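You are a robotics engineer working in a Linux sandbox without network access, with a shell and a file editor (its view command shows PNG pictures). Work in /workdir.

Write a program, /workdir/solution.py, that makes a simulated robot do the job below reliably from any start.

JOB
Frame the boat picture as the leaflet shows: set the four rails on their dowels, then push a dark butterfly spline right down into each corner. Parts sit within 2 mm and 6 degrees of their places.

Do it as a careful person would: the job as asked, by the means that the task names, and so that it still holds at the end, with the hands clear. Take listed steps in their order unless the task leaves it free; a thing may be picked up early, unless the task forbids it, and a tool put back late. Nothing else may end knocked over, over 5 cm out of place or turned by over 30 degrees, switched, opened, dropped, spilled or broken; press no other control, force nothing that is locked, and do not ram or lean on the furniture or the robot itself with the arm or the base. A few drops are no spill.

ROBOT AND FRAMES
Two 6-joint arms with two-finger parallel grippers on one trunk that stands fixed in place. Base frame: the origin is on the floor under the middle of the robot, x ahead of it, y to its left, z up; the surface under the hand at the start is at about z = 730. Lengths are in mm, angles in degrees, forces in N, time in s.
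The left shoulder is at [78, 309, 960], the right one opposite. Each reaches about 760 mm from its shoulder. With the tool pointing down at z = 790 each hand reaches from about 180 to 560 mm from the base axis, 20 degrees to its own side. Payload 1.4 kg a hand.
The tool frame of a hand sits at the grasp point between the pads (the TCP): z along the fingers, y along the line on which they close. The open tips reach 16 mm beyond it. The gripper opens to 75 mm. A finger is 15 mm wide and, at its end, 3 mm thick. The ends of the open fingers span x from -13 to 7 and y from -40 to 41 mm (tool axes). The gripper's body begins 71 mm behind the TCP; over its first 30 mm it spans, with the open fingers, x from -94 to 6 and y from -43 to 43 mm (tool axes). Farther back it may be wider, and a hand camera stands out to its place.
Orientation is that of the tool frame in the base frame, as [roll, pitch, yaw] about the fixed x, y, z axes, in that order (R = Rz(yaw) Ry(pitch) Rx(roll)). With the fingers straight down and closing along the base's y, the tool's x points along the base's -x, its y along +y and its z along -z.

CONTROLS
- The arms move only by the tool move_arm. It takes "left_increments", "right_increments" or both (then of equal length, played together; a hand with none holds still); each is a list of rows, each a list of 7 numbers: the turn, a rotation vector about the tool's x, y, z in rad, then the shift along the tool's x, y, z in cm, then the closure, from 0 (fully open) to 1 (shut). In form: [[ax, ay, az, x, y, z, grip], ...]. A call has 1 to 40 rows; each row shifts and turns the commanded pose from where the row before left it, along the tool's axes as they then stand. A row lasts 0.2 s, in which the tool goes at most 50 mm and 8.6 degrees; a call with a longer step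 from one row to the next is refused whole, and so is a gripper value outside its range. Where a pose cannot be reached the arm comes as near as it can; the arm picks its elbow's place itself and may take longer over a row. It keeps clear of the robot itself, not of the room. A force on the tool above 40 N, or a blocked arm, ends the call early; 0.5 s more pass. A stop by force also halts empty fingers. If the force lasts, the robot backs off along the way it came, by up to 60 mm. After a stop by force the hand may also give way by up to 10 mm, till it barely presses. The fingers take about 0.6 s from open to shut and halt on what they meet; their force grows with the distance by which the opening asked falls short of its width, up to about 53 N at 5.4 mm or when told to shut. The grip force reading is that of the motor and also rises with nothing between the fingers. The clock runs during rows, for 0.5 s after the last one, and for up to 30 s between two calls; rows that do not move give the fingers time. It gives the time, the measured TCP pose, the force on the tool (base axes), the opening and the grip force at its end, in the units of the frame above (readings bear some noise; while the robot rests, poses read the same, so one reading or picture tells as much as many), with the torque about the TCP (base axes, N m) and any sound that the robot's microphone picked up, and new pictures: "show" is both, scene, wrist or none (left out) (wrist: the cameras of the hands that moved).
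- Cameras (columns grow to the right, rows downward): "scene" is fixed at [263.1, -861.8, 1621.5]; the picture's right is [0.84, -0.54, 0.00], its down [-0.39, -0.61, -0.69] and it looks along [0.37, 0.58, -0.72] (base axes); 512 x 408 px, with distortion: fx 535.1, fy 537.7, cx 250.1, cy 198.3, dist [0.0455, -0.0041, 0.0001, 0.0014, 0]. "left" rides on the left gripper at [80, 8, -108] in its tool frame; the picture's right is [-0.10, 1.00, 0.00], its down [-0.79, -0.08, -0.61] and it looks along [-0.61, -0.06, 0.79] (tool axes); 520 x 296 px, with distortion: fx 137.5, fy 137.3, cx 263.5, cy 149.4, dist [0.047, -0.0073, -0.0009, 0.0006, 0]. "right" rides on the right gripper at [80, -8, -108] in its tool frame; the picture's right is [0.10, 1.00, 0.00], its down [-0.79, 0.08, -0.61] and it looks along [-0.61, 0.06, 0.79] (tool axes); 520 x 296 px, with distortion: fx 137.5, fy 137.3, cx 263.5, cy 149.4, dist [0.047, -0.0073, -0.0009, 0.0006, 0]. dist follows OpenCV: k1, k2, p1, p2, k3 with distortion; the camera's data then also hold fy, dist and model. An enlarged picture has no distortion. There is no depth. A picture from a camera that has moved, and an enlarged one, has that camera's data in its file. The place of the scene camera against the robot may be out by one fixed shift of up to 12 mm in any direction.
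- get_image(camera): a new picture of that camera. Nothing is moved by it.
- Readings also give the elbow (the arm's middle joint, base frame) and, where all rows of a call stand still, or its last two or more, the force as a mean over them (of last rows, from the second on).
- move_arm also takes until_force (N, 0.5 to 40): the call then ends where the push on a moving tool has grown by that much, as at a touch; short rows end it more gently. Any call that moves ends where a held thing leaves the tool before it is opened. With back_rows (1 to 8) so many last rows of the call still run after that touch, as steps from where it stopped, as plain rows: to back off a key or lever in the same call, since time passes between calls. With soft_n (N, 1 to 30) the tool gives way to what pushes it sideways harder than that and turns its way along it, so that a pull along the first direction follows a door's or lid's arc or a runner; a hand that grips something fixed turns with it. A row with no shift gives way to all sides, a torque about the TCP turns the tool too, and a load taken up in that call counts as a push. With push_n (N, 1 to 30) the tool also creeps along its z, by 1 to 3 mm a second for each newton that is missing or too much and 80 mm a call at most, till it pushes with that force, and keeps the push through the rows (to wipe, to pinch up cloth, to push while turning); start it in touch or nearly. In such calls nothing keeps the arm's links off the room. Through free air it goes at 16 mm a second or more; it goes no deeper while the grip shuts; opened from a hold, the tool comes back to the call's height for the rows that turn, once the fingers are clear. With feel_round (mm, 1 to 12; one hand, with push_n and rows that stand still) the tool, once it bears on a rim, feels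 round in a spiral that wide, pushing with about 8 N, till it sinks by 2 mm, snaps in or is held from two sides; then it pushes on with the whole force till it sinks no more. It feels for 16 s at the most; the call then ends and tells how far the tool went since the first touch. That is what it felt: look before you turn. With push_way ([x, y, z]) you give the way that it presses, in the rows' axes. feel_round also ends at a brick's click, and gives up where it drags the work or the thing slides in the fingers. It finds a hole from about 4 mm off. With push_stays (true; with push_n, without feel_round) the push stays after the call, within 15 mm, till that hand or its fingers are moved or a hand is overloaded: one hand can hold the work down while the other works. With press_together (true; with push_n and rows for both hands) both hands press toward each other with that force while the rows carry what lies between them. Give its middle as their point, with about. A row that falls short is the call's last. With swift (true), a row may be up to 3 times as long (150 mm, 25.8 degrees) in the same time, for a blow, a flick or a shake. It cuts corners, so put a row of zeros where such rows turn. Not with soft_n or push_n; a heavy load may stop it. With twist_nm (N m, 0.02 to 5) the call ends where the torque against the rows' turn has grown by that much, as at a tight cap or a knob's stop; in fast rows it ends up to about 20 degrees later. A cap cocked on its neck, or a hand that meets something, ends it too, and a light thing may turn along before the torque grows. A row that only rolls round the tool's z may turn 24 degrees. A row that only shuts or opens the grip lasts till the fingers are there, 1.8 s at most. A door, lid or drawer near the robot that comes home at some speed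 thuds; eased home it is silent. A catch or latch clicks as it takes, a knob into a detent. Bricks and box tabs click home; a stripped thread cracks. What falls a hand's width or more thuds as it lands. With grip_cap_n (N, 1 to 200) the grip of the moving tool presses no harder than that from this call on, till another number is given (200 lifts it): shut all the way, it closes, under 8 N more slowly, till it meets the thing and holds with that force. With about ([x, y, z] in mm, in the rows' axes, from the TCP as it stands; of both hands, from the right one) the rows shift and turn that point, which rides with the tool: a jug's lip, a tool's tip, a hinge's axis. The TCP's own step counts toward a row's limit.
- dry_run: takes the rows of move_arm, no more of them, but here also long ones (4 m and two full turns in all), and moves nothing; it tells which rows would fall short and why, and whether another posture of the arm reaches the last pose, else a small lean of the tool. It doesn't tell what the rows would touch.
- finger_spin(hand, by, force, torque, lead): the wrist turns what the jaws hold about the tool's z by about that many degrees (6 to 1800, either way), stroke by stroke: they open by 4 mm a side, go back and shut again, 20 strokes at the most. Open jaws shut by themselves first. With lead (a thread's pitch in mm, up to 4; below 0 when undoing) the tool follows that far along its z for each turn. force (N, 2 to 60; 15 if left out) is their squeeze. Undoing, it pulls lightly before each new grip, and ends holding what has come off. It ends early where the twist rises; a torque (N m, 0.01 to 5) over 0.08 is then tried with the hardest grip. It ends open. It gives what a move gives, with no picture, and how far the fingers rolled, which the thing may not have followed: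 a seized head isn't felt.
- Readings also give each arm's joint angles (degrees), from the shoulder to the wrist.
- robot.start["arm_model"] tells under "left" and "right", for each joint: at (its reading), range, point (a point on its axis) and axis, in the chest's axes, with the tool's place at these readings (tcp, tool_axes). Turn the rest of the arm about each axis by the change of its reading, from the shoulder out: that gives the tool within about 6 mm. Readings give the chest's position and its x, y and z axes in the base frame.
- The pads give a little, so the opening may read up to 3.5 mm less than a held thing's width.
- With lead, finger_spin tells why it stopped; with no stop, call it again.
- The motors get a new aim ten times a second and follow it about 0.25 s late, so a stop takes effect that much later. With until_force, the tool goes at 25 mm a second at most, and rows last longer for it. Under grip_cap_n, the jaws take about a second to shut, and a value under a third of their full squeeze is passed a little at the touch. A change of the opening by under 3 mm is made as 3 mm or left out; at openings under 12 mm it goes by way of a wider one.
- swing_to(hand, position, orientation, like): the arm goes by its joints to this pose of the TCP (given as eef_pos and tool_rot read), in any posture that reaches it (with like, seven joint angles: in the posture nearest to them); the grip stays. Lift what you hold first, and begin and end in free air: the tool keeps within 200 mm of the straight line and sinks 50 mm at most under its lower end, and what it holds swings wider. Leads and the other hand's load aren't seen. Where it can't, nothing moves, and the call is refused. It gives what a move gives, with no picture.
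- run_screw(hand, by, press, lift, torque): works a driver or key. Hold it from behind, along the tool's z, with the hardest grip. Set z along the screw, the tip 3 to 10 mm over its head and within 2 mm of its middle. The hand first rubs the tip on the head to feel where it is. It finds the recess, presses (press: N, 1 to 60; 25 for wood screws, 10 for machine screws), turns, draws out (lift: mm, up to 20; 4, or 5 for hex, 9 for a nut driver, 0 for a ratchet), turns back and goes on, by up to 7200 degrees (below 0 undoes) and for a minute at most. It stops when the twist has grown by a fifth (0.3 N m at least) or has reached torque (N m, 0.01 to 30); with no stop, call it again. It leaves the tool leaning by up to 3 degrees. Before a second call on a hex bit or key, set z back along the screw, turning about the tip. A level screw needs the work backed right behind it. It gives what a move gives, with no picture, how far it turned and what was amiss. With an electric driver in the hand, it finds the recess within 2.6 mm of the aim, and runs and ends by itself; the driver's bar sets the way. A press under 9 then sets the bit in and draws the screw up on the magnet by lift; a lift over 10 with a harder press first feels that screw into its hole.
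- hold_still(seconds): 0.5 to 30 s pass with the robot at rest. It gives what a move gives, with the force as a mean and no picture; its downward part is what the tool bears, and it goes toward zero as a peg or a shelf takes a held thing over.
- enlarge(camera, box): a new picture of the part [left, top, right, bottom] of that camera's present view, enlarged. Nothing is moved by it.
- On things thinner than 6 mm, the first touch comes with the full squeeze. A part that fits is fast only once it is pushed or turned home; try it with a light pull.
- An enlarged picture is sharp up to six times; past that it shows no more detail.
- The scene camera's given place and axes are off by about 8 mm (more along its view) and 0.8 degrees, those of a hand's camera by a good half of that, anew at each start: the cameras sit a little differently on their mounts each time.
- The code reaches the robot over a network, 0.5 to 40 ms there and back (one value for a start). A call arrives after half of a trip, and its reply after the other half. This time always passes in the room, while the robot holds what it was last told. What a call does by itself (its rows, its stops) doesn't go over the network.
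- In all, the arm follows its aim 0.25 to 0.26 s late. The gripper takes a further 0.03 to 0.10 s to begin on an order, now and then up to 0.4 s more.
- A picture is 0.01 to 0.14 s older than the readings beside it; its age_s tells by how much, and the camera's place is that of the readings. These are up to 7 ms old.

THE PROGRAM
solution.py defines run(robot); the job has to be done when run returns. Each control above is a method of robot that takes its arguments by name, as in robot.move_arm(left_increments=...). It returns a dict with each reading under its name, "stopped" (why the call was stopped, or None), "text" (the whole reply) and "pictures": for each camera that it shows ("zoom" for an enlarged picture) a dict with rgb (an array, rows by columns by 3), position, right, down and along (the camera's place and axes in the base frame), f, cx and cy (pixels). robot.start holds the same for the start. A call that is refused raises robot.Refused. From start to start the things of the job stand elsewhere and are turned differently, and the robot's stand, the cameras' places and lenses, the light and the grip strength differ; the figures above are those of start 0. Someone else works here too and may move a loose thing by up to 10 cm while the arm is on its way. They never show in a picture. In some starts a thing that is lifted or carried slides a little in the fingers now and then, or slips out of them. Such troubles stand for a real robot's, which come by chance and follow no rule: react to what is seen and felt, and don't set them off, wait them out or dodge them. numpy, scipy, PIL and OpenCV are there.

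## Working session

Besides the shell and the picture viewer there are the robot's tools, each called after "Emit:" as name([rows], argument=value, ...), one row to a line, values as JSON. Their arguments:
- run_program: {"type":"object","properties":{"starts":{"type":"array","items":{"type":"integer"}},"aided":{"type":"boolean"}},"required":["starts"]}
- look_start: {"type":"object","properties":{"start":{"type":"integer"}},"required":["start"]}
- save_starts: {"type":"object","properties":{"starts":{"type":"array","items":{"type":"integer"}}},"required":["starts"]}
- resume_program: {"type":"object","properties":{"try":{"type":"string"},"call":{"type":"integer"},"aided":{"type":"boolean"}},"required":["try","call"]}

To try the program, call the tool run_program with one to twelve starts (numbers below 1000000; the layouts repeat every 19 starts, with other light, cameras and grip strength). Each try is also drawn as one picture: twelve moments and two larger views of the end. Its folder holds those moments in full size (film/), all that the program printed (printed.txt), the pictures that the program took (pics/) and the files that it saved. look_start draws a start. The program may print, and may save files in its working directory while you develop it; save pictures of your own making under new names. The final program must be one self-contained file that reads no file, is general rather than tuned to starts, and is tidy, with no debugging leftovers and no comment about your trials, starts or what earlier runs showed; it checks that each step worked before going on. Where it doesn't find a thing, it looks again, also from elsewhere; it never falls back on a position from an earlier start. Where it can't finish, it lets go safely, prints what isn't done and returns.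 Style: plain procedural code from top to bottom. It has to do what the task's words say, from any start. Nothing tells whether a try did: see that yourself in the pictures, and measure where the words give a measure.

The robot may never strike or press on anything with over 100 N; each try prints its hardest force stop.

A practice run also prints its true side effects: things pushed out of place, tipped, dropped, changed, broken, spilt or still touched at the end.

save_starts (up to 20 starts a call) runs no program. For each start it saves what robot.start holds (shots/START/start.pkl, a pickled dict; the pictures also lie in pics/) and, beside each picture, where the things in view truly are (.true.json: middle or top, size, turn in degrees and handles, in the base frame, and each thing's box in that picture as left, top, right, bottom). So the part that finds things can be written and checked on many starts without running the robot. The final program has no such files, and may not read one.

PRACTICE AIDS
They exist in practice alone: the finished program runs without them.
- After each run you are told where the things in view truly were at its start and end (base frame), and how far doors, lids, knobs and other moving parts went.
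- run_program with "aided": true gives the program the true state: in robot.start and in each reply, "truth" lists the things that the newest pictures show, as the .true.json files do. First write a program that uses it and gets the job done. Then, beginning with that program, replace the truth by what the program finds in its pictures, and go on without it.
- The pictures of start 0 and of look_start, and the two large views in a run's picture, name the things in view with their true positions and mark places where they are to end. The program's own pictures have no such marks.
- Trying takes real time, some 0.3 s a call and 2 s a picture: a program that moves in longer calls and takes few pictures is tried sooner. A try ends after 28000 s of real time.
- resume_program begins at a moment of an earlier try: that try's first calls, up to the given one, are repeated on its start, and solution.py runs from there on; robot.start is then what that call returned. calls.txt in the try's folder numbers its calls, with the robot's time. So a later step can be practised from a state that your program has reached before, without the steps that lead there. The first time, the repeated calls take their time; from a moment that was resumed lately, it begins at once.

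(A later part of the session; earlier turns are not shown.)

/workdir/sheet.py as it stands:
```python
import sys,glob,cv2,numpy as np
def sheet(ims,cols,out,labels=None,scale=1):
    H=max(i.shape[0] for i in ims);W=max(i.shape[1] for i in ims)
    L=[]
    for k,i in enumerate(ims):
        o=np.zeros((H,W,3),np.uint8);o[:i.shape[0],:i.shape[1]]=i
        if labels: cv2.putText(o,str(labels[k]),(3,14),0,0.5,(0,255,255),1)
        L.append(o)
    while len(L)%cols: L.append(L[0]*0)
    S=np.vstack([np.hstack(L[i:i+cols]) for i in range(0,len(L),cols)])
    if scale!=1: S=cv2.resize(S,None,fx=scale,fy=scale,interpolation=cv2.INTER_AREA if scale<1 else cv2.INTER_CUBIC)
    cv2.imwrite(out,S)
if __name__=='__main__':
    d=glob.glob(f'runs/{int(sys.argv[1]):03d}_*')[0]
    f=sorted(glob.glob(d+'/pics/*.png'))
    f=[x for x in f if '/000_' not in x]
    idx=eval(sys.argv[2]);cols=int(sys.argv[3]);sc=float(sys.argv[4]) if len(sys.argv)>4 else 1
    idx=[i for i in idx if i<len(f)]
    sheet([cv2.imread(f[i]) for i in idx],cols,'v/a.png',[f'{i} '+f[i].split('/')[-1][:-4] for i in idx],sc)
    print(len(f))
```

```bash
cd /workdir; cat src/g_plan.py
```

```text
# ---------------------------------------------------------------- planning

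# The finger's solid, slice by slice: z, its back edge, its front edge and its thickness.
FINGER_SLICES = [(16, 3, 4.5, 3), (14, -3.5, 4.5, 3.3), (12, -10.4, 4.5, 3.6), (8, -13.5, 4.6, 4.3), (3, -17.7, 4.7, 5.1),
                 (-4, -23.5, 5, 6.2), (-13, -31, 5.1, 7.8), (-25, -41, 5.3, 13), (-40, -53, 5.5, 19), (-60, -68, 5.5, 27)]
FINGER_POINTS = np.array([(x, y, z) for z, back, front, thickness in FINGER_SLICES
                          for x in np.linspace(back, front, 6) for y in (0, thickness)])
BODY_POINTS = np.array([(x, y, -68) for x in np.linspace(-94, 6, 6) for y in np.linspace(-48, 48, 5)]
                       + list(itertools.product((64, 96), (-24, 0, 24), (-92, -124))), float)
STAND = (pose(None, (STAND_FRONT - 100, 0, TABLE + 130)), (100, 700, 42))
HOVER = 42


def obstacles(*without):
    """Boxes, as pose and half size, for all that is known to stand on the table, and for the robot's stand."""
    boxes = [STAND, (W.picture, (*MAT, MAT_TOP)), (raised(W.picture, -10), (*BASE, 10)), (W.picture, (*KEY_BLOCK, KEY_TOP))]
    boxes += [(W.picture @ pose(None, (*centre, 0)), (3, 3, DOWEL_TOP)) for centre in DOWELS]
    boxes += [(T, (BOARD_HALF, BOARD_HALF, BOARD_HEIGHT / 2)) for T in W.boards]
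    boxes += [(T, HALF_SIZE[kind]) for kind, T in seated_parts()]
    return boxes + [part_box(part) for part in W.parts if not any(part is left_out for left_out in without)]


def part_box(part):
    return part.T, HALF_SIZE[part.kind] if part.score else (13, 13, 16)


def distances(points, T, half):
    """How far points are from a box; below zero inside it."""
    beyond = abs((points - T[:3, 3]) @ T[:3, :3])[..., :len(half)] - half
    return np.linalg.norm(np.maximum(beyond, 0), axis=-1) + np.minimum(beyond.max(-1), 0)


def clearance(tool, width, boxes):
    """The least distance of a hand from the table and the boxes."""
    points = apply(tool, np.vstack([finger(FINGER_POINTS, 1, width), finger(FINGER_POINTS, -1, width), BODY_POINTS]))
    near = [box for box in boxes if distances(tool[:3, 3], *box) < 170]
    return min([points[:, 2].min() - TABLE] + [distances(points, *box).min() for box in near])


def within_reach(hand, tool, spare=2):
    return slack(hand, tool) > spare and slack(hand, raised(tool, HOVER)) > spare - 3


def tips_at(R, pitch, width, point):
    """The tool pose whose pads lie on either side of a point, with the lowest fingertip at its height."""
    T = pose(R, point - R @ (-2.5 + 0.07 * pitch, 0, 12))
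    tips = apply(T, np.vstack([finger(FINGER_OUTLINE[1:4], sign, width) for sign in (1, -1)]))
    return raised(T, point[2] - tips[:, 2].min())


def grips(part):
    """Ways to hold a loose part, the plainest first, or in a shuffled order after many tries.
    An exact one is fit for putting the part in."""
    T, rail = part.T, part.kind in RAILS
    if rail:
        reach = HALF_SIZE[part.kind][0] - 42
        ways = itertools.product((1,), (0, 8, 16, 24, 32, -8, -16, -24), (0, 3, -3, 6, -6, 10, -10),
                                 (0, 12, -12, 24, -24, 45, -45, reach, -reach))
    else:
        ways = itertools.product(range(3), sorted((*range(-36, 37, 6), 39), key=abs), (0, 4, -4), (0,))
    height = 7 if rail else np.ptp(apply(T, SPLINE_CORNERS)[:, 2]) / 2
    found = []
    for (axis, pitch, lean, along), sign in itertools.product(ways, (1, -1)):
        closing, width = sign * T[:3, axis], 2 * HALF_SIZE[part.kind][axis]
        if tilt(closing) < 60:
            continue
        R = pointing_down(bearing(closing) + 90, pitch, lean - math.degrees(math.asin(closing[2])))
        point = apply(T, (along, 0, 0)) + (0, 0, max(3.7 - height, height - 12) - 0.07 * abs(lean) * rail)
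        cost = 0.25 * abs(pitch) * (1 + (pitch < 0)) + 1.5 * abs(lean) + 0.2 * abs(along) + 10 * axis * (not rail)
        found.append(SimpleNamespace(
            hold=inv(T) @ tips_at(R, pitch, width, point), width=width,
            cost=cost + W.dice.uniform(0, 4 * np.clip(part.tries - 3, 0, 5)),
            exact=abs(lean) <= 4 and abs(along) < 25 and (-1 < pitch < 20 if rail else axis == 0)))
    return sorted(found, key=lambda grip: grip.cost)


def usable_grips(hand, part, boxes):
    """The grips that the hand can take, each with the widest opening that there is room for."""
    for grip in grips(part):
        tool = part.T @ grip.hold
        if within_reach(hand, tool):
            grip.opening = next((grip.width + extra for extra in (16, 10) if all(
                clearance(tool, width, boxes) > 1.5 for width in (grip.width, grip.width + extra))), None)
            if grip.opening:
                yield grip


def turned_ways(kind, T):
    """The poses at which a part looks as it does at T."""
    turns = (np.eye(3), rz(180), rx(180), ry(180)) if kind == "spline" else (np.eye(3),)
    return [T @ pose(R) for R in turns]


def share_of_slots(hand, kind):
    """The open slots that fall to a hand: as many as it has parts for, and those most to its side."""
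    def lead(index):
        point = apply(W.picture, SLOTS[kind][index][:3, 3])
        return beyond_base(hand, point) - beyond_base(other(hand), point)

    others = sum(nearer_hand(part.T[:3, 3]) != hand for part in loose(kind))
    return sorted(open_slots(kind), key=lead)[:max(1, len(open_slots(kind)) - others)]


def way_in(hand, kind, in_hand, width, margin):
    """The index of the slot that suits a held part best, and the part's pose in the hand as it goes in."""
    found = []
    for index, turned in itertools.product(share_of_slots(hand, kind), turned_ways(kind, in_hand)):
        tool = W.picture @ SLOTS[kind][index] @ inv(turned)
        if (tool[2, 2] < -0.78 and within_reach(hand, tool, 5 * margin - 1)
                and clearance(raised(tool, 7 if kind == "spline" else 1), width + 7, obstacles()) > 2 * margin - 1.7):
            found.append((slack(hand, tool), index, turned))
    return max(found, key=lambda entry: entry[0])[1:] if found else None


def grip_for_slot(hand, part):
    """A grip with which a part can go straight into its slot."""
    return next((grip for grip in usable_grips(hand, part, obstacles(part))
                 if grip.exact and way_in(hand, part.kind, inv(grip.hold), grip.width, margin=1)), None)


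def footprint(kind, T, margin):
    x, y, z = HALF_SIZE[kind] + margin
    return apply(T, ring(rectangle(x, y), -z + margin, 8, trim=0)[:, :3])


def free_places(hand, kind, part=None):
    """Poses for a part on level ground near an arm, well away from all else, the handiest first."""
    found = []
    crowd = [part_box(known) for known in W.parts if known is not part] + [(W.picture, np.add(BASE, 25))]
    for x, y, yaw in itertools.product(range(260, 560, 20), range(150, 500, 25), (0, 25, -25)):
        point = np.array([x, y * SIDE[hand], TABLE + HALF_SIZE[kind][2]])
        T = pose(rz(bearing(point - arm_base(hand)) + 90 + yaw), point)
        rim = footprint(kind, T, 10)
        on_board = any(distances(rim, board, (BOARD_HALF,) * 2).max() < 0 for board in W.boards)
        columns, rows = ((rim[:, :2] - MAP_CORNER) / MAP_CELL).astype(int).T
        on_table = ((W.surface[rows, columns] == WOOD).mean() > 0.85 and rim[:, 0].min() > STAND_FRONT + 40
                    and all(distances(rim, board, (BOARD_HALF,) * 2).min() > 6 for board in W.boards))
        room = min(distances(np.vstack([rim, point]), *box).min() for box in crowd)
        if (on_board or on_table) and room > 20 and beyond_base(hand, point) < 480:
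            towpath = max(250 - abs(rim[:, 1]).min(), 0) * on_table
            cost = 0.2 * abs(beyond_base(hand, point) - 330) + 0.4 * abs(yaw) + max(60 - room, 0) + towpath
            found.append((cost, raised(T, BOARD_HEIGHT * on_board)))
    return [T for _, T in sorted(found, key=lambda entry: entry[0])]


def way_down(hand, kind, in_hand, width, places, part=None):
    """The tool pose that sets a held part down at one of the places: a rail flat, a spline as nearly
    upright as the hand can turn it. Also gives the part's tilt there."""
    boxes = obstacles(part)
    up = in_hand[:3, 2] * (-np.sign(in_hand[2, 2]) or 1)
    pitch, roll = math.degrees(math.atan2(-up[0], -up[2])), math.degrees(math.atan2(up[1], math.hypot(up[0], up[2])))
    for place, spin in itertools.product(places[:25], (0, 180, 90, 270) if kind == "spline" else (0, 180)):
        R = pointing_down(bearing(place[:, 0]) + spin, np.clip(pitch, -36, 39), np.clip(roll, -15, 15))
        tool = pose(R, place[:3, 3] - R @ in_hand[:3, 3])
        corners = apply(tool @ in_hand, SPLINE_CORNERS) if kind == "spline" else box_corners(kind, tool @ in_hand)
        tool = raised(tool, place[2, 3] - HALF_SIZE[kind][2] - corners[:, 2].min())
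        if within_reach(hand, tool, 4) and clearance(tool, width + 12, boxes) > 1:
            return tool, tilt(R @ up)
    return None


def grip_for_setting_aside(hand, part):
    """A grip with which a part can be set down elsewhere, the right way up if possible."""
    places, best = free_places(hand, part.kind, part), (math.inf, None)
    for grip in usable_grips(hand, part, obstacles(part)):
        if grip.cost > best[0]:
            break
        way = way_down(hand, part.kind, inv(grip.hold), grip.width, places, part)
        if way and grip.cost + 3 * way[1] < best[0]:
            best = (grip.cost + 3 * way[1], grip)
    return best[1]


def hooks(hand, rail):
    """Poses of the shut fingers, leaning outward, that hook behind a far rail; and the way to pull."""
    outward = unit(flat(rail.T[:3, 3] - arm_base(hand)))
    side = np.sign(rail.T[:3, 1] @ outward)
    away, boxes, found = unit(flat(side * rail.T[:3, 1])), obstacles(rail), []
    for along, lean, pitch, flip in itertools.product(range(-64, 65, 8), range(15, 46, 3), (0, -12, 12, 24), (1, -1)):
        edge = apply(rail.T, (along, 14 * side, 7))
        low = max(edge[2] - 9.5, TABLE + BOARD_HEIGHT + 3.5)
        R = pointing_down(bearing(away) + 90 * flip, pitch, -lean * flip)
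        tool = tips_at(R, pitch, 0, flat(edge) + away * (8 + (edge[2] - low) * math.tan(math.radians(lean + 9))) + (0, 0, low))
        if edge[2] - low > 3.5 and within_reach(hand, tool, 1):
            found.append((0.5 * abs(along) + lean + 0.3 * abs(pitch) - 2 * (edge[2] - low) + 0.1 * abs(motor_angles(hand, tool)[5]), tool))
    return next(((tool, -unit(away + outward)) for _, tool in sorted(found, key=lambda entry: entry[0])
                 if clearance(tool, 0, boxes) > 1.5), None)


def in_the_way(rail, shift, room):
    """The parts that a rail would come too near if it slid by a shift."""
    swept = np.vstack([footprint(rail.kind, shifted(rail.T, s * shift), 0) for s in np.linspace(0.3, 1, 4)])
    return [part for part in W.parts if part is not rail and distances(swept, part.T, part_box(part)[1][:2]).min() < room]


def awkwardness(centres, yaws):
    """By how many mm the open slots would be too far from their arms, or too near the stand,
    with the picture at each of these places."""
    c, s, worst = np.cos(yaws)[:, None], np.sin(yaws)[:, None], np.full(len(yaws), -50.0)
    for kind in KINDS:
        if open_slots(kind):
            u, v = np.array([SLOTS[kind][index][:2, 3] for index in open_slots(kind)]).T
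            x, y = centres[:, :1] + c * u - s * v, centres[:, 1:2] + s * u + c * v
            left, right = (np.hypot(x - arm_base(hand)[0], y - arm_base(hand)[1]) for hand in HANDS)
            sides = [nearer_hand(part.T[:3, 3]) for part in loose(kind)]
            share = np.clip(len(u) // 2, min(sides.count("left"), len(u)), max(len(u) - sides.count("right"), 0))
            far = np.where((left - right).argsort(1).argsort(1) < share, left, right) - 490
            worst = np.maximum(worst, np.maximum(far, STAND_FRONT + 100 - x).max(1))
    return worst


def present_awkwardness():
    return awkwardness(W.picture[None, :2, 3], np.radians([bearing(W.picture[:, 0])]))[0]


def towing_holds():
    """For each hand, the best hold on each free dowel and each seated rail: hand, hold in the
    picture's frame, the handle's place there and its width."""
    handles = [(np.r_[centre, 4.2], 6, None) for centre in DOWELS
               if all(distances(apply(W.picture, (*centre, 7)), T, HALF_SIZE[kind]) > 0 for kind, T in seated_parts())]
    handles += [(SLOTS[kind][index][:3, 3] - (0, 0, 2.5), 28, SLOTS[kind][index]) for kind, index in W.seated if kind in RAILS]
    for hand, (handle, width, slot) in itertools.product(HANDS, handles):
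        point = apply(W.picture, handle)
        boxes = [box for box in obstacles() if distances(point + (0, 0, 3), *box) > 0]
        yaws = ([bearing(point - arm_base(hand)) + 180 + turn for turn in (0, 25, -25, 50, -50)] if slot is None
                else [bearing((W.picture @ slot)[:, 0]) + turn for turn in (0, 180)])
        for pitch, yaw in itertools.product(range(0, 39, 6), yaws):
            tool = tips_at(pointing_down(yaw, pitch), pitch, width, point)
            if within_reach(hand, tool, 4) and clearance(tool, width + 14, boxes) > 1:
                yield SimpleNamespace(hand=hand, hold=inv(W.picture) @ tool, handle=handle, width=width, pitch=pitch)
                break


def plan_towing():
    """The straight pull that brings the picture best within reach. On a dowel it trails like a cart."""
    best, yaw = None, math.radians(bearing(W.picture[:, 0]))
    outline = ring(rectangle(*BASE), 0, 16, trim=0)
    outline = outline[:, 0] + 1j * outline[:, 1]
    for hold in towing_holds():
        start, handle = apply(W.picture, hold.handle), complex(*hold.handle[:2])
        ends = np.array([complex(x, y) for x in range(270, 480, 12) for y in range(-216, 217, 12)])
        pulls = ends - complex(*start[:2])
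        askew = np.angle(handle * np.exp(1j * yaw) * pulls.conj())
        keep = (abs(askew) < 1.7) & (abs(pulls) > 10) & (abs(ends - complex(*arm_base(hold.hand)[:2])) < 480)
        if not keep.any():
            continue
        pulls, askew, share = pulls[keep, None], askew[keep, None], np.linspace(0, 1, 10)
        trail = 110 if hold.width < 10 else math.inf
        yaws = yaw - askew + 2 * np.arctan(np.tan(askew / 2) * np.exp(-abs(pulls) * share / trail))
        centres = complex(*start[:2]) + pulls * share - handle * np.exp(1j * yaws)
        rims = centres[..., None] + outline * np.exp(1j * yaws)[..., None]
        rims = np.stack([rims.real, rims.imag, 0 * rims.real], -1)
        awkward = awkwardness(np.c_[centres[:, -1].real, centres[:, -1].imag], yaws[:, -1])
        cost = awkward + 0.03 * abs(pulls[:, 0]) + 0.15 * hold.pitch + 3 * abs(askew[:, 0])
        for board in W.boards:
            gaps = distances(rims, board, (BOARD_HALF,) * 2).min(2)
            cost += 1.5 * np.maximum(np.minimum(gaps[:, 0], 12) - gaps.min(1), 0)
        struck = np.zeros((len(pulls), len(W.parts)), bool)
        for number, part in enumerate(W.parts):
            gaps = distances(rims, part.T, part_box(part)[1][:2]).min(2)
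            struck[:, number] = gaps.min(1) < np.minimum(gaps[:, 0] - 1, 18)
            cost += struck[:, number] * (40 if part.kind in RAILS else 5)
        index = cost.argmin()
        if best is None or cost[index] < best.cost:
            best = SimpleNamespace(**vars(hold), cost=cost[index], gain=present_awkwardness() - awkward[index],
                                   pull=np.r_[pulls[index].real, pulls[index].imag, 0],
                                   struck=list(itertools.compress(W.parts, struck[index])))
            best.end = [centres[index, -1].real, centres[index, -1].imag, math.degrees(yaws[index, -1]), awkward[index]]  #dev
    return best
```

```bash
cd /workdir; cat src/h_do.py src/z_run.py; cat dev_tail.py mk.sh nt.sh
```

```text
# ---------------------------------------------------------------- handling

MITRE_ROOM = 0.45     # a short rail goes in this far outward, to clear the long rails' ends


def grasp(hand, goal, width):
    """Lower the open fingers round a thing and shut them. True if they hold something of its width."""
    if not (settle(hand, raised(goal, 17), 1.5) and settle(hand, goal, 1)):
        return False
    set_opening(hand, 0)
    note("  shut", opening(hand), width, (tool_pose(hand) - goal)[:3, 3], W.now[hand + "_contact_force"])  #dev
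    return width - 6 < opening(hand) < width + 4


def let_go(hand, width):
    set_opening(hand, width)
    W.held = None
    lift(hand, HOVER)


def tow_picture(plan):
    """Pull the picture some way toward where both arms can work on it, after clearing its way."""
    note("tow", plan.hand, plan.pitch, plan.cost, plan.gain, plan.pull, plan.handle, len(plan.struck), plan.end)  #dev
    if plan.struck:
        plan.struck[0].tries += 1
        if examine(plan.struck[0]):
            clear_away(plan.struck[0])
        return
    hand, W.tows = plan.hand, W.tows + 1
    set_opening(hand, plan.width + 14)
    if travel(hand, raised(W.picture @ plan.hold, HOVER)) and see_picture(hand):
        goal = W.picture @ plan.hold
        pull = plan.pull * min(1, (150 - 2 * plan.pitch) / np.linalg.norm(plan.pull))
        while np.linalg.norm(pull) > 10 and (clearance(shifted(goal, pull), plan.width, [STAND]) < 0
                                             or not within_reach(hand, shifted(goal, pull), 0)):
            pull *= 0.9
        if grasp(hand, goal, plan.width):
            slide(hand, pull)
            W.picture = shifted(W.picture, flat((tool_pose(hand) - goal)[:3, 3]))
            W.place += 1
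        let_go(hand, plan.width + 14)
    find_picture(hand)
    look_around(hand, W.picture[:3, 3] - (110, 0, 0))


def measure_grip(views):
    """Fit the held part, which may have slid in the fingers. False if it isn't seen."""
    held, tool = W.held, views[0].tool
    rail = held.kind in RAILS
    guesses = (tool @ pose(ry(turn), (along, 0, down)) @ held.in_hand for along, down, turn in itertools.product(
        (0, -7, 7, -14, 14) if rail else (0, -3, 3), (0, 4), (0, -10, 10, -22, 22)))
    best = first_good(itertools.chain(
        [fit(views, EDGES[held.kind], tool @ held.in_hand, 2.5 if rail else 1.5, (9, 9, 9, 2, 5, 5))],
        (fit(views, EDGES[held.kind], guess, 4 if rail else 2) for guess in guesses)))
    note("    in hand", best.score, best.hits, to_vector(inv(held.in_hand) @ inv(tool) @ best.T) * DEG)  #dev
    if best.score > 0.65:
        held.in_hand = inv(tool) @ best.T
    return best.score > 0.65


def sits_still(views):
    """Whether the held part is as it was in the fingers. Against a dark pocket a spline's
    distance can't be told, so only a change across the line of sight counts."""
    held, before = W.held, W.held.in_hand
    seen = measure_grip(views)
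    if held.kind == "spline":
        ray = unit((before - W.mount[views[0].hand])[:3, 3])
        seen = seen and np.linalg.norm(np.cross((held.in_hand - before)[:3, 3], ray)) < 0.6
        held.in_hand = before
    return seen


def holding(hand):
    """Whether a part is still in the hand; if it has slipped out, remember where."""
    if W.held and opening(hand) < 4:
        note("LOST", tool_pose(hand)[:3, 3])  #dev
        W.held, W.fallen = None, tool_pose(hand)[:3, 3]
    return W.held is not None


def held_views(hand, margin):
    return close_views(hand, W.held.kind, tool_pose(hand) @ W.held.in_hand, margin)


def pick_up(hand, part, grip):
    """Take a loose part with a grip and lift it. True if it is in the hand."""
    note("pick", hand, part.kind, part.T[:3, 3], grip.cost, grip.opening, to_vector(pose(rx(180)) @ grip.hold) * DEG)  #dev
    set_opening(hand, grip.opening)
    planned = part.T
    if not (travel(hand, raised(part.T @ grip.hold, HOVER)) and refit(hand, part)):
        return False
    goal = pose(rz(bearing((part.T @ grip.hold)[:, 1]) - bearing((planned @ grip.hold)[:, 1])) @ planned[:3, :3],
                part.T[:3, 3]) @ grip.hold
    if apart(part.T, planned)[0] > 12 or slack(hand, goal) < -3:
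        return False
    if not grasp(hand, goal, grip.width):
        let_go(hand, grip.opening)
        return False
    forget(part)
    in_hand = inv(tool_pose(hand)) @ part.T
    W.held = SimpleNamespace(hand=hand, kind=part.kind, in_hand=shifted(in_hand, (0, -in_hand[1, 3], 0)),
                             width=grip.width, origin=goal, tries=part.tries)
    lift(hand, HOVER + 10)
    if holding(hand):
        measure_grip(held_views(hand, 10))
    return holding(hand)


def set_down(hand):
    """Put the held part down on a free place, or else back where it was. False if it slipped out."""
    held, blocked = W.held, []
    for attempt in range(7):
        places = [T for T in free_places(hand, held.kind) if all(apart(T, tried)[0] > 40 for tried in blocked)]
        way = way_down(hand, held.kind, held.in_hand, held.width, places)
        goal = way[0] if way else held.origin
        there = apart(aimed_pose(hand), raised(goal, HOVER))[0] < 15
        arrived = travel(hand, raised(goal, HOVER))
        if not holding(hand):
            return False
        if not arrived:
            continue
        if not there and attempt < 3:
            point = (goal @ held.in_hand)[:3, 3]
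            measure_grip(held_views(hand, 10))
            take_stock(snap(hand, square(point, 130)), point, 130)
            continue
        note("set down", (goal @ held.in_hand)[:3, 3], way and way[1])  #dev
        if settle(hand, raised(goal, 10), 1.5) and settle(hand, raised(goal, 1), 1.5):
            lift(hand, -2.5)
        if (tool_pose(hand) - goal)[2, 3] < 5 or attempt == 6:
            break
        blocked.append(goal @ held.in_hand)
        lift(hand, HOVER)
    if not holding(hand):
        return False
    T = tool_pose(hand) @ held.in_hand
    W.parts.append(SimpleNamespace(kind=held.kind, T=straightened(held.kind, T), score=0.5, tries=held.tries))
    let_go(hand, held.width + 12)
    return True


def misplacement(kind, T, slot):
    """How far a part's holes, or the corners of its foot, are beside and above their places in a slot."""
    probes = np.array([(sign * HOLE_AT.get(kind, 10), 0, -HALF_SIZE[kind][2]) for sign in (1, -1)])
    off = apply(inv(slot) @ T, probes) - probes
    return np.linalg.norm(off[:, :2], axis=1).max(), off[:, 2].min(), off[:, 2].max()


def line_up(hand, slot):
    """Steer the held part by sight as it sinks toward its slot; going one way only keeps the joints'
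    friction steady. Gives the slot's pose once the part hangs right over it, or None."""
    low = (tool_pose(hand) @ W.held.in_hand - W.picture @ slot)[2, 3]
    for step in range(18):
        if low < DOWEL_TOP + 1.5:
            lift(hand, 13)
            low += 11
        height = low - max(2.2, 0.55 * (low - 17))
        if not (nudge(hand, raised(W.picture @ slot, height) @ inv(W.held.in_hand)) and holding(hand)):
            return None
        views = held_views(hand, 30)
        result = sits_still(views) and first_good(fit_picture(views, W.picture, reach) for reach in (5, 2.4))
        if not result:
            return None
        level = rz(bearing(result.T[:, 0]))
        W.picture = pose(level, apply(result.T, slot[:3, 3]) - level @ slot[:3, 3])
        beside, low, _ = misplacement(W.held.kind, views[0].tool @ W.held.in_hand, W.picture @ slot)
        note("   line up", beside, low, to_vector(inv(W.picture @ slot) @ views[0].tool @ W.held.in_hand) * DEG)  #dev
        if beside < 0.65 + 0.03 * step and low < 21.5:
            return W.picture @ slot
    return None


def lower_into(hand, target):
    """Let the lined-up part down into its slot. False if it stands on the rim instead."""
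    def height():
        return (tool_pose(hand) @ W.held.in_hand - target)[2, 3]

    tips = apply(tool_pose(hand), FINGER_OUTLINE)[:, 2].min() - height() - W.picture[2, 3]
    end = max(DOWEL_TOP + 1.5 - tips, 0) if W.held.kind == "spline" else -0.5
    for goal in (9, 8, end, end, end):
        aim = (aimed_pose(hand) - tool_pose(hand))[2, 3]
        if height() > goal + 1.5 and aim > -6.5 and not lift(hand, max(goal - height(), -10), 2):
            return False
        note("   lower", to_vector(inv(target) @ tool_pose(hand) @ W.held.in_hand) * DEG, (aimed_pose(hand) - tool_pose(hand))[:3, 3], W.now[hand + "_contact_force"])  #dev
        if goal == 8 and height() > 11.5:
            return False
    return height() < end + 3


def put_in(hand):
    """Put the held part into a slot. Gives the slot's index, or None with the part perhaps still held."""
    kind = W.held.kind
    for _ in range(7):
        way = holding(hand) and way_in(hand, kind, W.held.in_hand, W.held.width, margin=0)
        if not way:
            return None
        index, W.held.in_hand = way
        slot = SLOTS[kind][index] @ pose(None, (0, MITRE_ROOM * (kind == "short"), 0))
        note("put in", kind, index)  #dev
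        if not (travel(hand, raised(W.picture @ slot, HOVER) @ inv(W.held.in_hand)) and holding(hand)):
            continue
        if not see_picture(hand):
            find_picture(hand)
            continue
        if not measure_grip(held_views(hand, 10)):
            continue
        target = line_up(hand, slot)
        if target is not None and lower_into(hand, target) or not holding(hand):
            let_go(hand, 2 * HALF_SIZE[kind][int(kind in RAILS)] + 7)
            return index
        lift(hand, 25)
    return None


def inspect(hand, kind, index):
    """Measure a part in its slot from where the hand is: its pose and its misplacement, or None."""
    views = close_views(hand, kind, W.picture @ SLOTS[kind][index], 30)
    picture = first_good(fit_picture(views, W.picture, reach) for reach in (5, 2.4))
    if picture is None:
        return None
    slot = picture.T @ SLOTS[kind][index]
    blockers = blocking([(other_kind, picture.T @ SLOTS[other_kind][at]) for other_kind, at in W.seated - {(kind, index)}])
    best = first_good((fit(views, EDGES[kind], raised(slot, height), 2.4 if kind in RAILS else 1.5, (9, 9, 9, 2, 5, 5),
                           blockers) for height in (0, 3, 7, 11, 14)), 0.9)
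    if kind == "spline":      # its distance shows less well than that it stands in line with its pocket
        ray = unit((best.T - views[0].T)[:3, 3])
        best.T = shifted(best.T, ray * np.clip(flat((slot - best.T)[:3, 3]) @ ray / (1.02 - ray[2] ** 2), -7, 7))
    note("inspect", kind, index, best.score, best.hits, misplacement(kind, best.T, slot), to_vector(inv(slot) @ best.T) * DEG, tilt((best.T - views[0].T)[:3, 3]))  #dev
    return (best.T, *misplacement(kind, best.T, slot)) if best.score > 0.6 else None


def press(hand, kind, index, proud, newtons):
    """Push a part that stands proud of its slot straight down with the shut fingertips. True if it took the force."""
    slot, options = W.picture @ SLOTS[kind][index], []
    top = raised(slot, HALF_SIZE[kind][2] + proud)[:3, 3]
    for pitch, turn in itertools.product(range(-24, 25, 8), range(0, 360, 30)):
        tool = tips_at(pointing_down(bearing(slot[:, 1]) + turn, pitch), pitch, 0, top)
        if within_reach(hand, tool, 4) and clearance(tool, 0, [STAND]) > 0:
            options.append((abs(pitch + 6) + 40 * bool(turn % 180) + 0.1 * apart(tool, aimed_pose(hand))[1], tool))
    if not options:
        return False
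    hold = inv(W.picture) @ min(options, key=lambda entry: entry[0])[1]
    set_opening(hand, 0)
    if not (travel(hand, raised(W.picture @ hold, 30)) and see_picture(hand)):
        return False
    goal, force = W.picture @ hold, 0
    if settle(hand, raised(goal, 12), 2) and settle(hand, raised(goal, 4), 1.5):
        idle = W.now[hand + "_contact_force"][2]
        for _ in range(3 + int(newtons / 3 + proud / 2)):
            aside = flat((goal - tool_pose(hand))[:3, 3])
            if force > newtons or not play(hand, path_to(hand, W.aim[hand], shifted(W.aim[hand], 0.4 * aside - (0, 0, 3)), 1.5)):
                break
            force = W.now[hand + "_contact_force"][2] - idle
            note("  pressed", (tool_pose(hand) - goal)[:3, 3], apart(tool_pose(hand), goal)[1], (aimed_pose(hand) - goal)[:3, 3], W.now[hand + "_contact_force"])  #dev
    lift(hand, HOVER + 10)
    return force > newtons


def confirm(hand, kind, index, looking=True):
    """Check that a part sits right down in its slot; looking tells whether the hand is over it already.
    A spline is pushed home first, and so is a rail that stands proud, harder each time.
    A part that still doesn't sit is a loose one again."""
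    last, pushes = None, 0
    W.seated.add((kind, index))
    for attempt in range(5):
        if attempt or not looking:
            look_at(hand, apply(W.picture, SLOTS[kind][index][:3, 3]), 200, attempt - looking, slant=32)
        found = inspect(hand, kind, index) if see_picture(hand) or find_picture(hand) else None
        if found is None:
            continue
        last, beside, low, high = found
        if beside < 1.8 and high < 1.5 and (kind in RAILS or (kind, index) in W.pushed):
            return True
        if beside < 2.5 and low < 12.5 and attempt < 4 and press(hand, kind, index, max(low, 0), 16 + 4 * pushes):
            W.pushed.add((kind, index))
            pushes += 1
    W.seated.discard((kind, index))
    W.pushed.discard((kind, index))
    if last is None:
        W.fallen = apply(W.picture, SLOTS[kind][index][:3, 3])
    else:
        W.parts.append(SimpleNamespace(kind=kind, T=last, score=0.5, tries=0))
    return False


def rake(hand, rail):
    """Pull a rail that is beyond grasping toward the arm, after clearing its way."""
    hook = hooks(hand, rail)
    if hook is None:
        return False
    tool, way = hook
    length = np.clip(beyond_base(hand, rail.T[:3, 3]) - 535, 30, 100)
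    while length > 25 and in_the_way(rail, way * length, 19):
        length -= 4
    blockers = in_the_way(rail, way * length, 19)
    note("rake", rail.T[:3, 3], tilt(tool[:3, 2]), length, way, len(blockers))  #dev
    if blockers:
        return examine(blockers[0]) and clear_away(blockers[0])
    set_opening(hand, 0)
    planned = rail.T
    if not (travel(hand, raised(tool, HOVER)) and refit(hand, rail)) or apart(rail.T, planned)[0] > 10:
        return False
    goal = shifted(tool, (rail.T - planned)[:3, 3])
    if settle(hand, raised(goal, 16), 1.5) and settle(hand, goal, 1.2):
        slide(hand, way * (length + 8))
        play(hand, path_to(hand, W.aim[hand], shifted(W.aim[hand], -5 * way), 8))
    lift(hand, HOVER)
    forget(rail)
    look_around(hand, planned[:3, 3] + way * length)
    find_boards()
    return True


def hand_for(part):
    """The hand on a part's side; after many tries, the hands take turns at a part that both can reach."""
    hand = nearer_hand(part.T[:3, 3])
    if part.tries > 2 and part.tries % 2 and beyond_base(other(hand), part.T[:3, 3]) < 560:
        return other(hand)
    return hand


def clear_away(part):
    """Move a part to a free place near its arm, standing as it should."""
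    hand = hand_for(part)
    grip = grip_for_setting_aside(hand, part)
    if grip is not None:
        return pick_up(hand, part, grip) and set_down(hand)
    if part.kind in RAILS and beyond_base(hand, part.T[:3, 3]) > 540:
        return rake(hand, part)
    neighbours = [known for known in W.parts if known is not part and distances(part.T[:3, 3], *part_box(known)) < 60]
    for known in neighbours:
        grip = examine(known) and grip_for_setting_aside(hand, known)
        if grip:
            return pick_up(hand, known, grip) and set_down(hand)
    return False


def work_on(part, due):
    """Put a loose part in if it is due and can go straight there; else bring it to where it can."""
    part.tries += 1
    if not examine(part):
        return
    hand = hand_for(part)
    for index in open_slots(part.kind):
        beside, _, high = min(misplacement(part.kind, T, W.picture @ SLOTS[part.kind][index])
                              for T in turned_ways(part.kind, part.T) if T[2, 2] >= 0)
        if beside < 2.5 and high < 4:
            forget(part)
            confirm(hand, part.kind, index, looking=False)
            return
    grip = grip_for_slot(hand, part) if due else None
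    if grip is None:
        clear_away(part)
    elif pick_up(hand, part, grip):
        index = put_in(hand)
        if index is not None:
            confirm(hand, part.kind, index)
        elif holding(hand):
            set_down(hand)


# ---------------------------------------------------------------- the job

def start_up(robot):
    W.__dict__.clear()
    W.robot, W.now = robot, robot.start
    W.chest = np.array(robot.start["chest position"], float)
    W.picture, W.sightings, W.place, W.misfit, W.tows = None, [], 0, 0, 0
    W.parts, W.seated, W.pushed, W.held, W.fallen = [], set(), set(), None, None
    W.boards, W.mistakes, W.surveys, W.surface = [], [], 0, np.zeros(MAP_SHAPE, np.float32)
    W.errors, W.unseat, W.aim, W.closure, W.mount, W.wood = {}, {}, {}, {}, {}, {}
    W.dice = np.random.default_rng(0)
    for hand in HANDS:
        set_errors(hand, np.zeros(11))
        W.aim[hand], W.closure[hand] = read_pose(hand), 0.0
        W.mount[hand] = inv(read_pose(hand)) @ camera_pose(robot.start["pictures"][hand])


def calibrate():
    if not all(calibrate_camera(hand) for hand in HANDS):
        print("The hand cameras could not be calibrated.")
        return False
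    for hand in HANDS:
        if not find_picture(hand, sight_picture):
            print("The boat picture was not found.")
            return False
        calibrate_arm(hand, 6)
    return True


def bring_picture_near(stuck):
    """Tow the picture if that helps. False if it stays where it is."""
    tolerance = -50 if stuck else 27 if W.seated else 15
    plan = plan_towing() if present_awkwardness() > tolerance and W.tows < 16 else None
    if plan is None or plan.gain < 6:
        return False
    tow_picture(plan)
    return True


def all_sit():
    """Look once more at each part in its slot."""
    def middle(slot):
        return apply(W.picture, SLOTS[slot[0]][slot[1]][:3, 3])

    return all(confirm(nearer_hand(middle(slot)), *slot, looking=False)
               for slot in sorted(W.seated, key=lambda slot: middle(slot)[1]))


def assemble():
    """Work through the leaflet's order: long rails, short rails, splines."""
    calibrated_near = False
    for _ in range(STEPS):
        due = next((kind for kind in KINDS if open_slots(kind)), None)
        if due is None:
            if all_sit():
                return
        elif W.fallen is not None:
            point, W.fallen = W.fallen, None
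            for choice in (0, 1):
                search_near(point, choice)
        elif not loose(due) or (lacking() and W.surveys < 2):
            if W.surveys > 7:
                return
            survey()
        else:
            strays = [part for part in W.parts if part.score and on_the_picture(part) and part.tries < 8]
            part = min(strays or loose(due), key=lambda part: (part.tries // 4, -part.T[1, 3]))
            if not strays and bring_picture_near(stuck=part.tries > 4):
                continue
            if not calibrated_near:
                calibrated_near = True
                for hand in HANDS:
                    calibrate_arm(hand, 4)
            work_on(part, part.kind == due)


STEPS = 60


def run(robot):
    start_up(robot)
    if calibrate():
        assemble()
    if W.held and holding(W.held.hand):
        set_down(W.held.hand)
    for hand in HANDS:
        stow(hand)
    missing = [f"{len(open_slots(kind))} {NAMES[kind]}" for kind in KINDS if open_slots(kind)]
    print("Not in place: " + ", ".join(missing) + "." if missing else "The picture is framed.")


# ---- development wrapper
import pickle, traceback, time as _time
np.set_printoptions(precision=1, suppress=True, linewidth=200, legacy='1.25')
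DEG = np.array([1, 1, 1, 57.3, 57.3, 57.3])
NOTES = []
def _r(a):
    if isinstance(a, (float, np.floating)): return round(float(a), 2)
    if isinstance(a, (list, tuple)): return [_r(b) for b in a]
    if isinstance(a, np.ndarray): return _r(a.round(1).tolist())
    return a
def note(*a):
    NOTES.append(f"{len(getattr(W.robot, 'log', [])) - 1 if not hasattr(W.robot, 'i') else W.robot.i} " + " ".join(str(_r(b)) for b in a))
    if ECHO: print(NOTES[-1])
ECHO = False
_run = run
class _Spy:
    def __init__(s, r):
        s.r = r; s.start = r.start; s.Refused = r.Refused; s.log = [('start', {}, r.start)]
    def __getattr__(s, n):
        if n == 'i': raise AttributeError
        def f(**k):
            a = getattr(s.r, n)(**k); s.log.append((n, k, a))
            if a.get('stopped'): note('STOPPED', a['stopped'])
            return a
        return f
def run(robot):
    spy = _Spy(robot); t = _time.process_time(); NOTES.clear()
    try:
        _run(spy)
    except Exception:
        print(traceback.format_exc()[-600:])
    finally:
        pickle.dump(spy.log, open('log.pkl', 'wb'))
        open('notes.txt', 'w').write("\n".join(NOTES) + "\n")
        print('calls', len(spy.log), 'cpu', round(_time.process_time() - t), 't', W.now['t'])
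cat src/*.py | grep -v '#dev$' > sol.py
cat src/*.py dev_tail.py > solution.py
# nt.sh RUN START [from to]: digest of the notes
f=$(printf "runs/%03d_start%s/notes.txt" $1 $2)
if [ -n "$3" ]; then awk -v a=$3 -v b=$4 '$1>=a && $1<=b' $f | uniq | cut -c1-${5:-170}
else grep -vE "settle|slide|  picture|lower|in hand|line up|sighting|pressed|fingers" $f | cut -c1-150; fi
```

```bash
cd /workdir; sh nt.sh 14 2 | head -120; ls runs/014_start2 | head; cat pic.py; cat p1.py
```

```text
91   refit spline [0.96, 162, [502.3, 417.4, 751.1], [-0.5, 0.9, 4.1, 1.3, -0.2, 91.7]]
93   refit spline [1.0, 214, [484.8, 299.5, 751.7], [-1.4, -3.0, 4.7, 1.2, 0.5, 118.1]]
96   refit spline None
98   refit spline None
102   refit spline [0.9, 152, [492.5, -130.7, 750.2], [0.1, 1.1, 3.2, 1.3, 0.5, 120.2]]
104   refit spline [0.95, 206, [463.3, -221.2, 752.2], [-0.4, 2.7, 5.2, 0.1, 1.3, 105.1]]
104 survey [['spline', 463.0, -221.0, 752.0, 0.95], ['short', 550.0, -201.0, 739.0, 0.99], ['long', 651.0, -266.0, 738.0, 1.0], ['spline', 520.0, -555
104 tow left 36 23.13 343.91 [-392.9, -190.1, 0.0] [96.0, 33.0, 4.2] 0 [375.01, 28.68, 184.65, -0.11]
114   shut 5.1 6 [-0.8, -0.1, 0.3] [-2.6, -0.2, 2.7]
125 tow left 24 18.63 295.22 [-325.4, -158.0, 0.0] [96.0, 33.0, 4.2] 0 [375.65, 27.17, 183.73, 0.32]
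135   shut 5.1 6 [0.1, -1.0, -0.1] [-6.9, 2.2, 2.3]
147 tow left 6 17.2 261.02 [-236.3, -126.4, 0.0] [96.0, 33.0, 4.2] 0 [375.27, 16.08, 184.29, 5.54]
155   shut 5.2 6 [0.5, -0.5, 0.3] [-10.1, 3.7, 1.2]
169 tow left 0 19.59 112.03 [-185.0, -63.9, 0.0] [52.0, -77.0, 4.2] 0 [386.87, 57.02, 234.13, 8.74]
177   shut 5.2 6 [-0.9, -0.5, -0.2] [-5.0, 2.7, 1.9]
192 tow left 0 8.01 35.53 [-35.5, 31.3, 0.0] [96.0, -33.0, 4.2] 0 [367.86, 21.0, -176.45, 4.54]
200   shut 5.4 6 [-0.2, -0.1, 0.8] [-4.3, 4.5, 3.9]
233   refit long [0.55, 251, [701.4, 405.8, 742.1], [-0.7, 0.1, 2.5, -5.0, -0.2, -0.4]]
236   refit long [0.54, 248, [706.7, 401.5, 738.2], [1.9, 7.3, 1.0, 0.3, -0.2, -0.6]]
241   refit long [0.97, 330, [703.0, 402.9, 745.7], [0.9, 0.8, 2.5, 1.0, 0.5, 0.5]]
241 rake [703.0, 402.9, 745.7] 36.0 56.0 [-1.0, 0.1, -0.0] 0
245   refit long [0.39, 99, [702.3, 399.7, 744.9], [3.2, 0.4, -0.8, 7.0, -2.9, -0.6]]
248   refit long [0.57, 217, [703.4, 405.7, 739.8], [-3.1, 1.3, -5.7, 2.7, -0.4, -1.3]]
251   refit long [0.96, 454, [702.5, 407.3, 744.4], [-4.1, -1.3, -1.6, -0.1, 0.1, 1.0]]
251 rake [702.5, 407.3, 744.4] 36.0 56.0 [-1.0, 0.1, -0.0] 0
255   refit long [0.99, 272, [703.3, 404.0, 743.9], [2.9, 1.7, -0.1, -0.1, 0.0, -1.2]]
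307 survey [['spline', 463.0, -221.0, 752.0, 0.95], ['short', 550.0, -201.0, 739.0, 0.99], ['long', 651.0, -266.0, 738.0, 1.0], ['spline', 520.0, -555
311   refit long [0.98, 341, [648.5, -269.8, 744.1], [-2.5, 2.1, 6.0, 12.0, -3.3, 0.2]]
311 rake [648.5, -269.8, 744.1] 18.0 22.29 [-1.0, -0.2, -0.0] 1
314   refit short [1.0, 242, [549.0, -199.6, 744.9], [1.3, -0.7, 5.9, 12.3, -3.4, 0.4]]
314 pick right short [549.0, -199.6, 744.9] 0.0 44.0 [2.4, 0.0, -12.7, -0.0, 0.4, 0.0]
318   refit short [0.98, 249, [549.6, -200.5, 745.0], [-0.9, -0.5, 0.1, 0.0, -0.2, -0.1]]
323   shut 26.9 28.0 [0.3, 0.8, 0.2] [-7.9, -0.7, 1.6]
331 set down [360.0, -350.0, 737.2] 0.84
341   refit long [0.99, 308, [648.2, -267.8, 744.4], [1.9, -0.6, 0.4, 0.2, 0.1, 0.1]]
341 rake [648.2, -267.8, 744.4] 18.0 54.1 [-1.0, -0.2, -0.0] 0
345   refit long [0.99, 216, [647.6, -266.5, 744.2], [1.5, -0.0, -0.2, 2.3, -0.4, 0.1]]
363   refit long [0.99, 296, [596.0, -283.3, 744.1], [-2.1, 2.1, -0.2, 7.0, 0.1, -0.2]]
363 pick right long [596.0, -283.3, 744.1] 2.4 44.0 [-14.5, -0.0, -12.7, -0.0, 0.0, -0.0]
367   refit long [0.96, 277, [596.4, -279.5, 745.1], [3.3, -2.0, 1.0, 0.2, -0.1, 0.3]]
378   shut 27.1 28.0 [-2.2, -0.2, -2.9] [2.6, 0.2, -0.6]
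381 put in long 1
410 set down [597.4, -281.3, 748.7] None
417 tow right 0 7.96 10.99 [-4.0, -15.6, 0.0] [-52.0, 77.0, 4.2] 0 [379.86, 24.48, -175.3, 4.33]
428   shut 5.4 6 [0.8, 0.8, 1.2] [-4.1, -3.4, 1.0]
440   refit long [0.97, 323, [596.9, -281.7, 744.1], [-0.1, 1.6, -5.4, 0.5, -0.1, -0.0]]
440 pick right long [596.9, -281.7, 744.1] 2.4 44.0 [-14.5, -0.0, -12.7, 0.0, 0.0, -0.1]
444   refit long [0.97, 281, [597.1, -280.1, 744.6], [1.3, -0.9, 0.5, 0.2, 0.0, 0.2]]
450   shut 26.9 28.0 [2.9, -0.2, 0.6] [-11.1, -1.3, 0.8]
453 put in long 1
480 inspect long 1 0.88 257 [0.04, -0.24, -0.03] [0.0, -0.0, -0.1, -0.2, -0.1, -0.0] 30.9
517 survey [['spline', 463.0, -221.0, 752.0, 0.95], ['spline', 520.0, -555.0, 747.0, 0], ['spline', 472.0, -555.0, 747.0, 0], ['spline', 485.0, 299.0,
555 survey [['spline', 463.0, -221.0, 752.0, 0.95], ['spline', 520.0, -555.0, 747.0, 0], ['spline', 472.0, -555.0, 747.0, 0], ['spline', 485.0, 299.0,
593 survey [['spline', 463.0, -221.0, 752.0, 0.95], ['spline', 520.0, -555.0, 747.0, 0], ['spline', 472.0, -555.0, 747.0, 0], ['spline', 485.0, 299.0,
631 survey [['spline', 463.0, -221.0, 752.0, 0.95], ['spline', 520.0, -555.0, 747.0, 0], ['spline', 472.0, -555.0, 747.0, 0], ['spline', 485.0, 299.0,
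669 survey [['spline', 463.0, -221.0, 752.0, 0.95], ['spline', 520.0, -555.0, 747.0, 0], ['spline', 472.0, -555.0, 747.0, 0], ['spline', 485.0, 299.0,
707 survey [['spline', 463.0, -221.0, 752.0, 0.95], ['spline', 520.0, -555.0, 747.0, 0], ['spline', 472.0, -555.0, 747.0, 0], ['spline', 485.0, 299.0,
calls.txt
film
film.png
log.pkl
notes.txt
pics
printed.txt
solution.py
"""pic.py RUN START calls cols scale: pictures at those calls"""
import sys,pickle,cv2
from sheet import sheet
no,st=map(int,sys.argv[1:3]);L=pickle.load(open(f'runs/{no:03d}_start{st}/log.pkl','rb'))
C=[c for c in eval(sys.argv[3]) if c<len(L) and L[c][0]=='enlarge']
sheet([L[c][2]['pictures']['zoom']['rgb'][...,::-1] for c in C],int(sys.argv[4]),'v/a.png',C,float(sys.argv[5]) if len(sys.argv)>5 else 1)
from solution import *
import solution as S, lay, pickle, time, sys
from sheet import sheet
S.ECHO=True
class Rb: pass
def world(s):
    r=Rb(); r.start=pickle.load(open(f'shots/{s}/start.pkl','rb')); r.i=0; start_up(r)
    W.surface[:]=WOOD; W.surface[:, :35]=0; W.surface[:105]=0; W.surface[-105:]=0
    for t in lay.things(s):
        T=pose(rz(t['yaw']),t['centre'])
        if 'picture' in t['name']: T[2,3]=743;W.picture=T
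        elif 'board' in t['name']: T[2,3]=734.5;W.boards.append(T)
        else:
            k=t['name'].split()[0].replace('butterfly','spline')
            if k=='spline' and t['tilt']>10:
                T=T@pose(rx(t['tilt'])) if t['centre'][2]<738 or t['tilt']<80 else T@pose(ry(90))
                if t['centre'][2]<738: T[2,3]=736.5
            W.parts.append(SimpleNamespace(kind=k,T=T,score=1,tries=0))
if __name__=='__main__':
  ims=[]
  for s in range(19):
    world(s); t0=time.time()
    im,P=lay.canvas()
    for b in W.boards: lay.box(im,P,b[:3,3],(246,246),bearing(b[:,0]),(0,150,0))
    for p in W.parts: lay.box(im,P,p.T[:3,3],2*HALF_SIZE[p.kind],bearing(p.T[:,0]),(200,80,0))
    lay.box(im,P,W.picture[:3,3],(220,182),bearing(W.picture[:,0]),(0,180,220))
    out=[]
    for k in range(3):
        if present_awkwardness()<15: break
        pl=plan_towing()
        if pl is None: out.append(None);break
        c=complex(*pl.end[:2]);y=np.radians(pl.end[2]);a=pl.end[3]; st=apply(W.picture,pl.handle)
        cv2.line(im,P(st),P(st+pl.pull),(0,0,255) if pl.hand=='left' else (255,0,0),1)
        out.append((pl.hand,pl.pitch,round(pl.cost),round(a),len(pl.struck)))
        W.picture=pose(rz(np.degrees(y)),(c.real,c.imag,743))
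        lay.box(im,P,W.picture[:3,3],(220,182),np.degrees(y),(0,0,0))
        W.parts=[p for p in W.parts if not any(p is q for q in pl.struck)]
    print(s,out,round(time.time()-t0,1)); ims.append(im)
    o=[]
    for p in W.parts:
        h=nearer_hand(p.T[:3,3]); t0=time.time()
        g=grip_for_slot(h,p)
        if g: o.append(f'{p.kind[:2]}:in({g.cost:.0f})');continue
        g=grip_for_setting_aside(h,p)
        if g: o.append(f'{p.kind[:2]}:aside({g.cost:.0f})');continue
        k=hooks(h,p) if p.kind in RAILS else None
        o.append(f'{p.kind[:2]}:hook({tilt(k[0][:3,2]):.0f},{apply(inv(p.T),k[0][:3,3])[0]:.0f})' if k else f'{p.kind[:2]}:NONE')
    print('     ',*o,round(time.time()-t0,1))
  sheet(ims,4,'v/a.png',list(range(19)),0.8)
```

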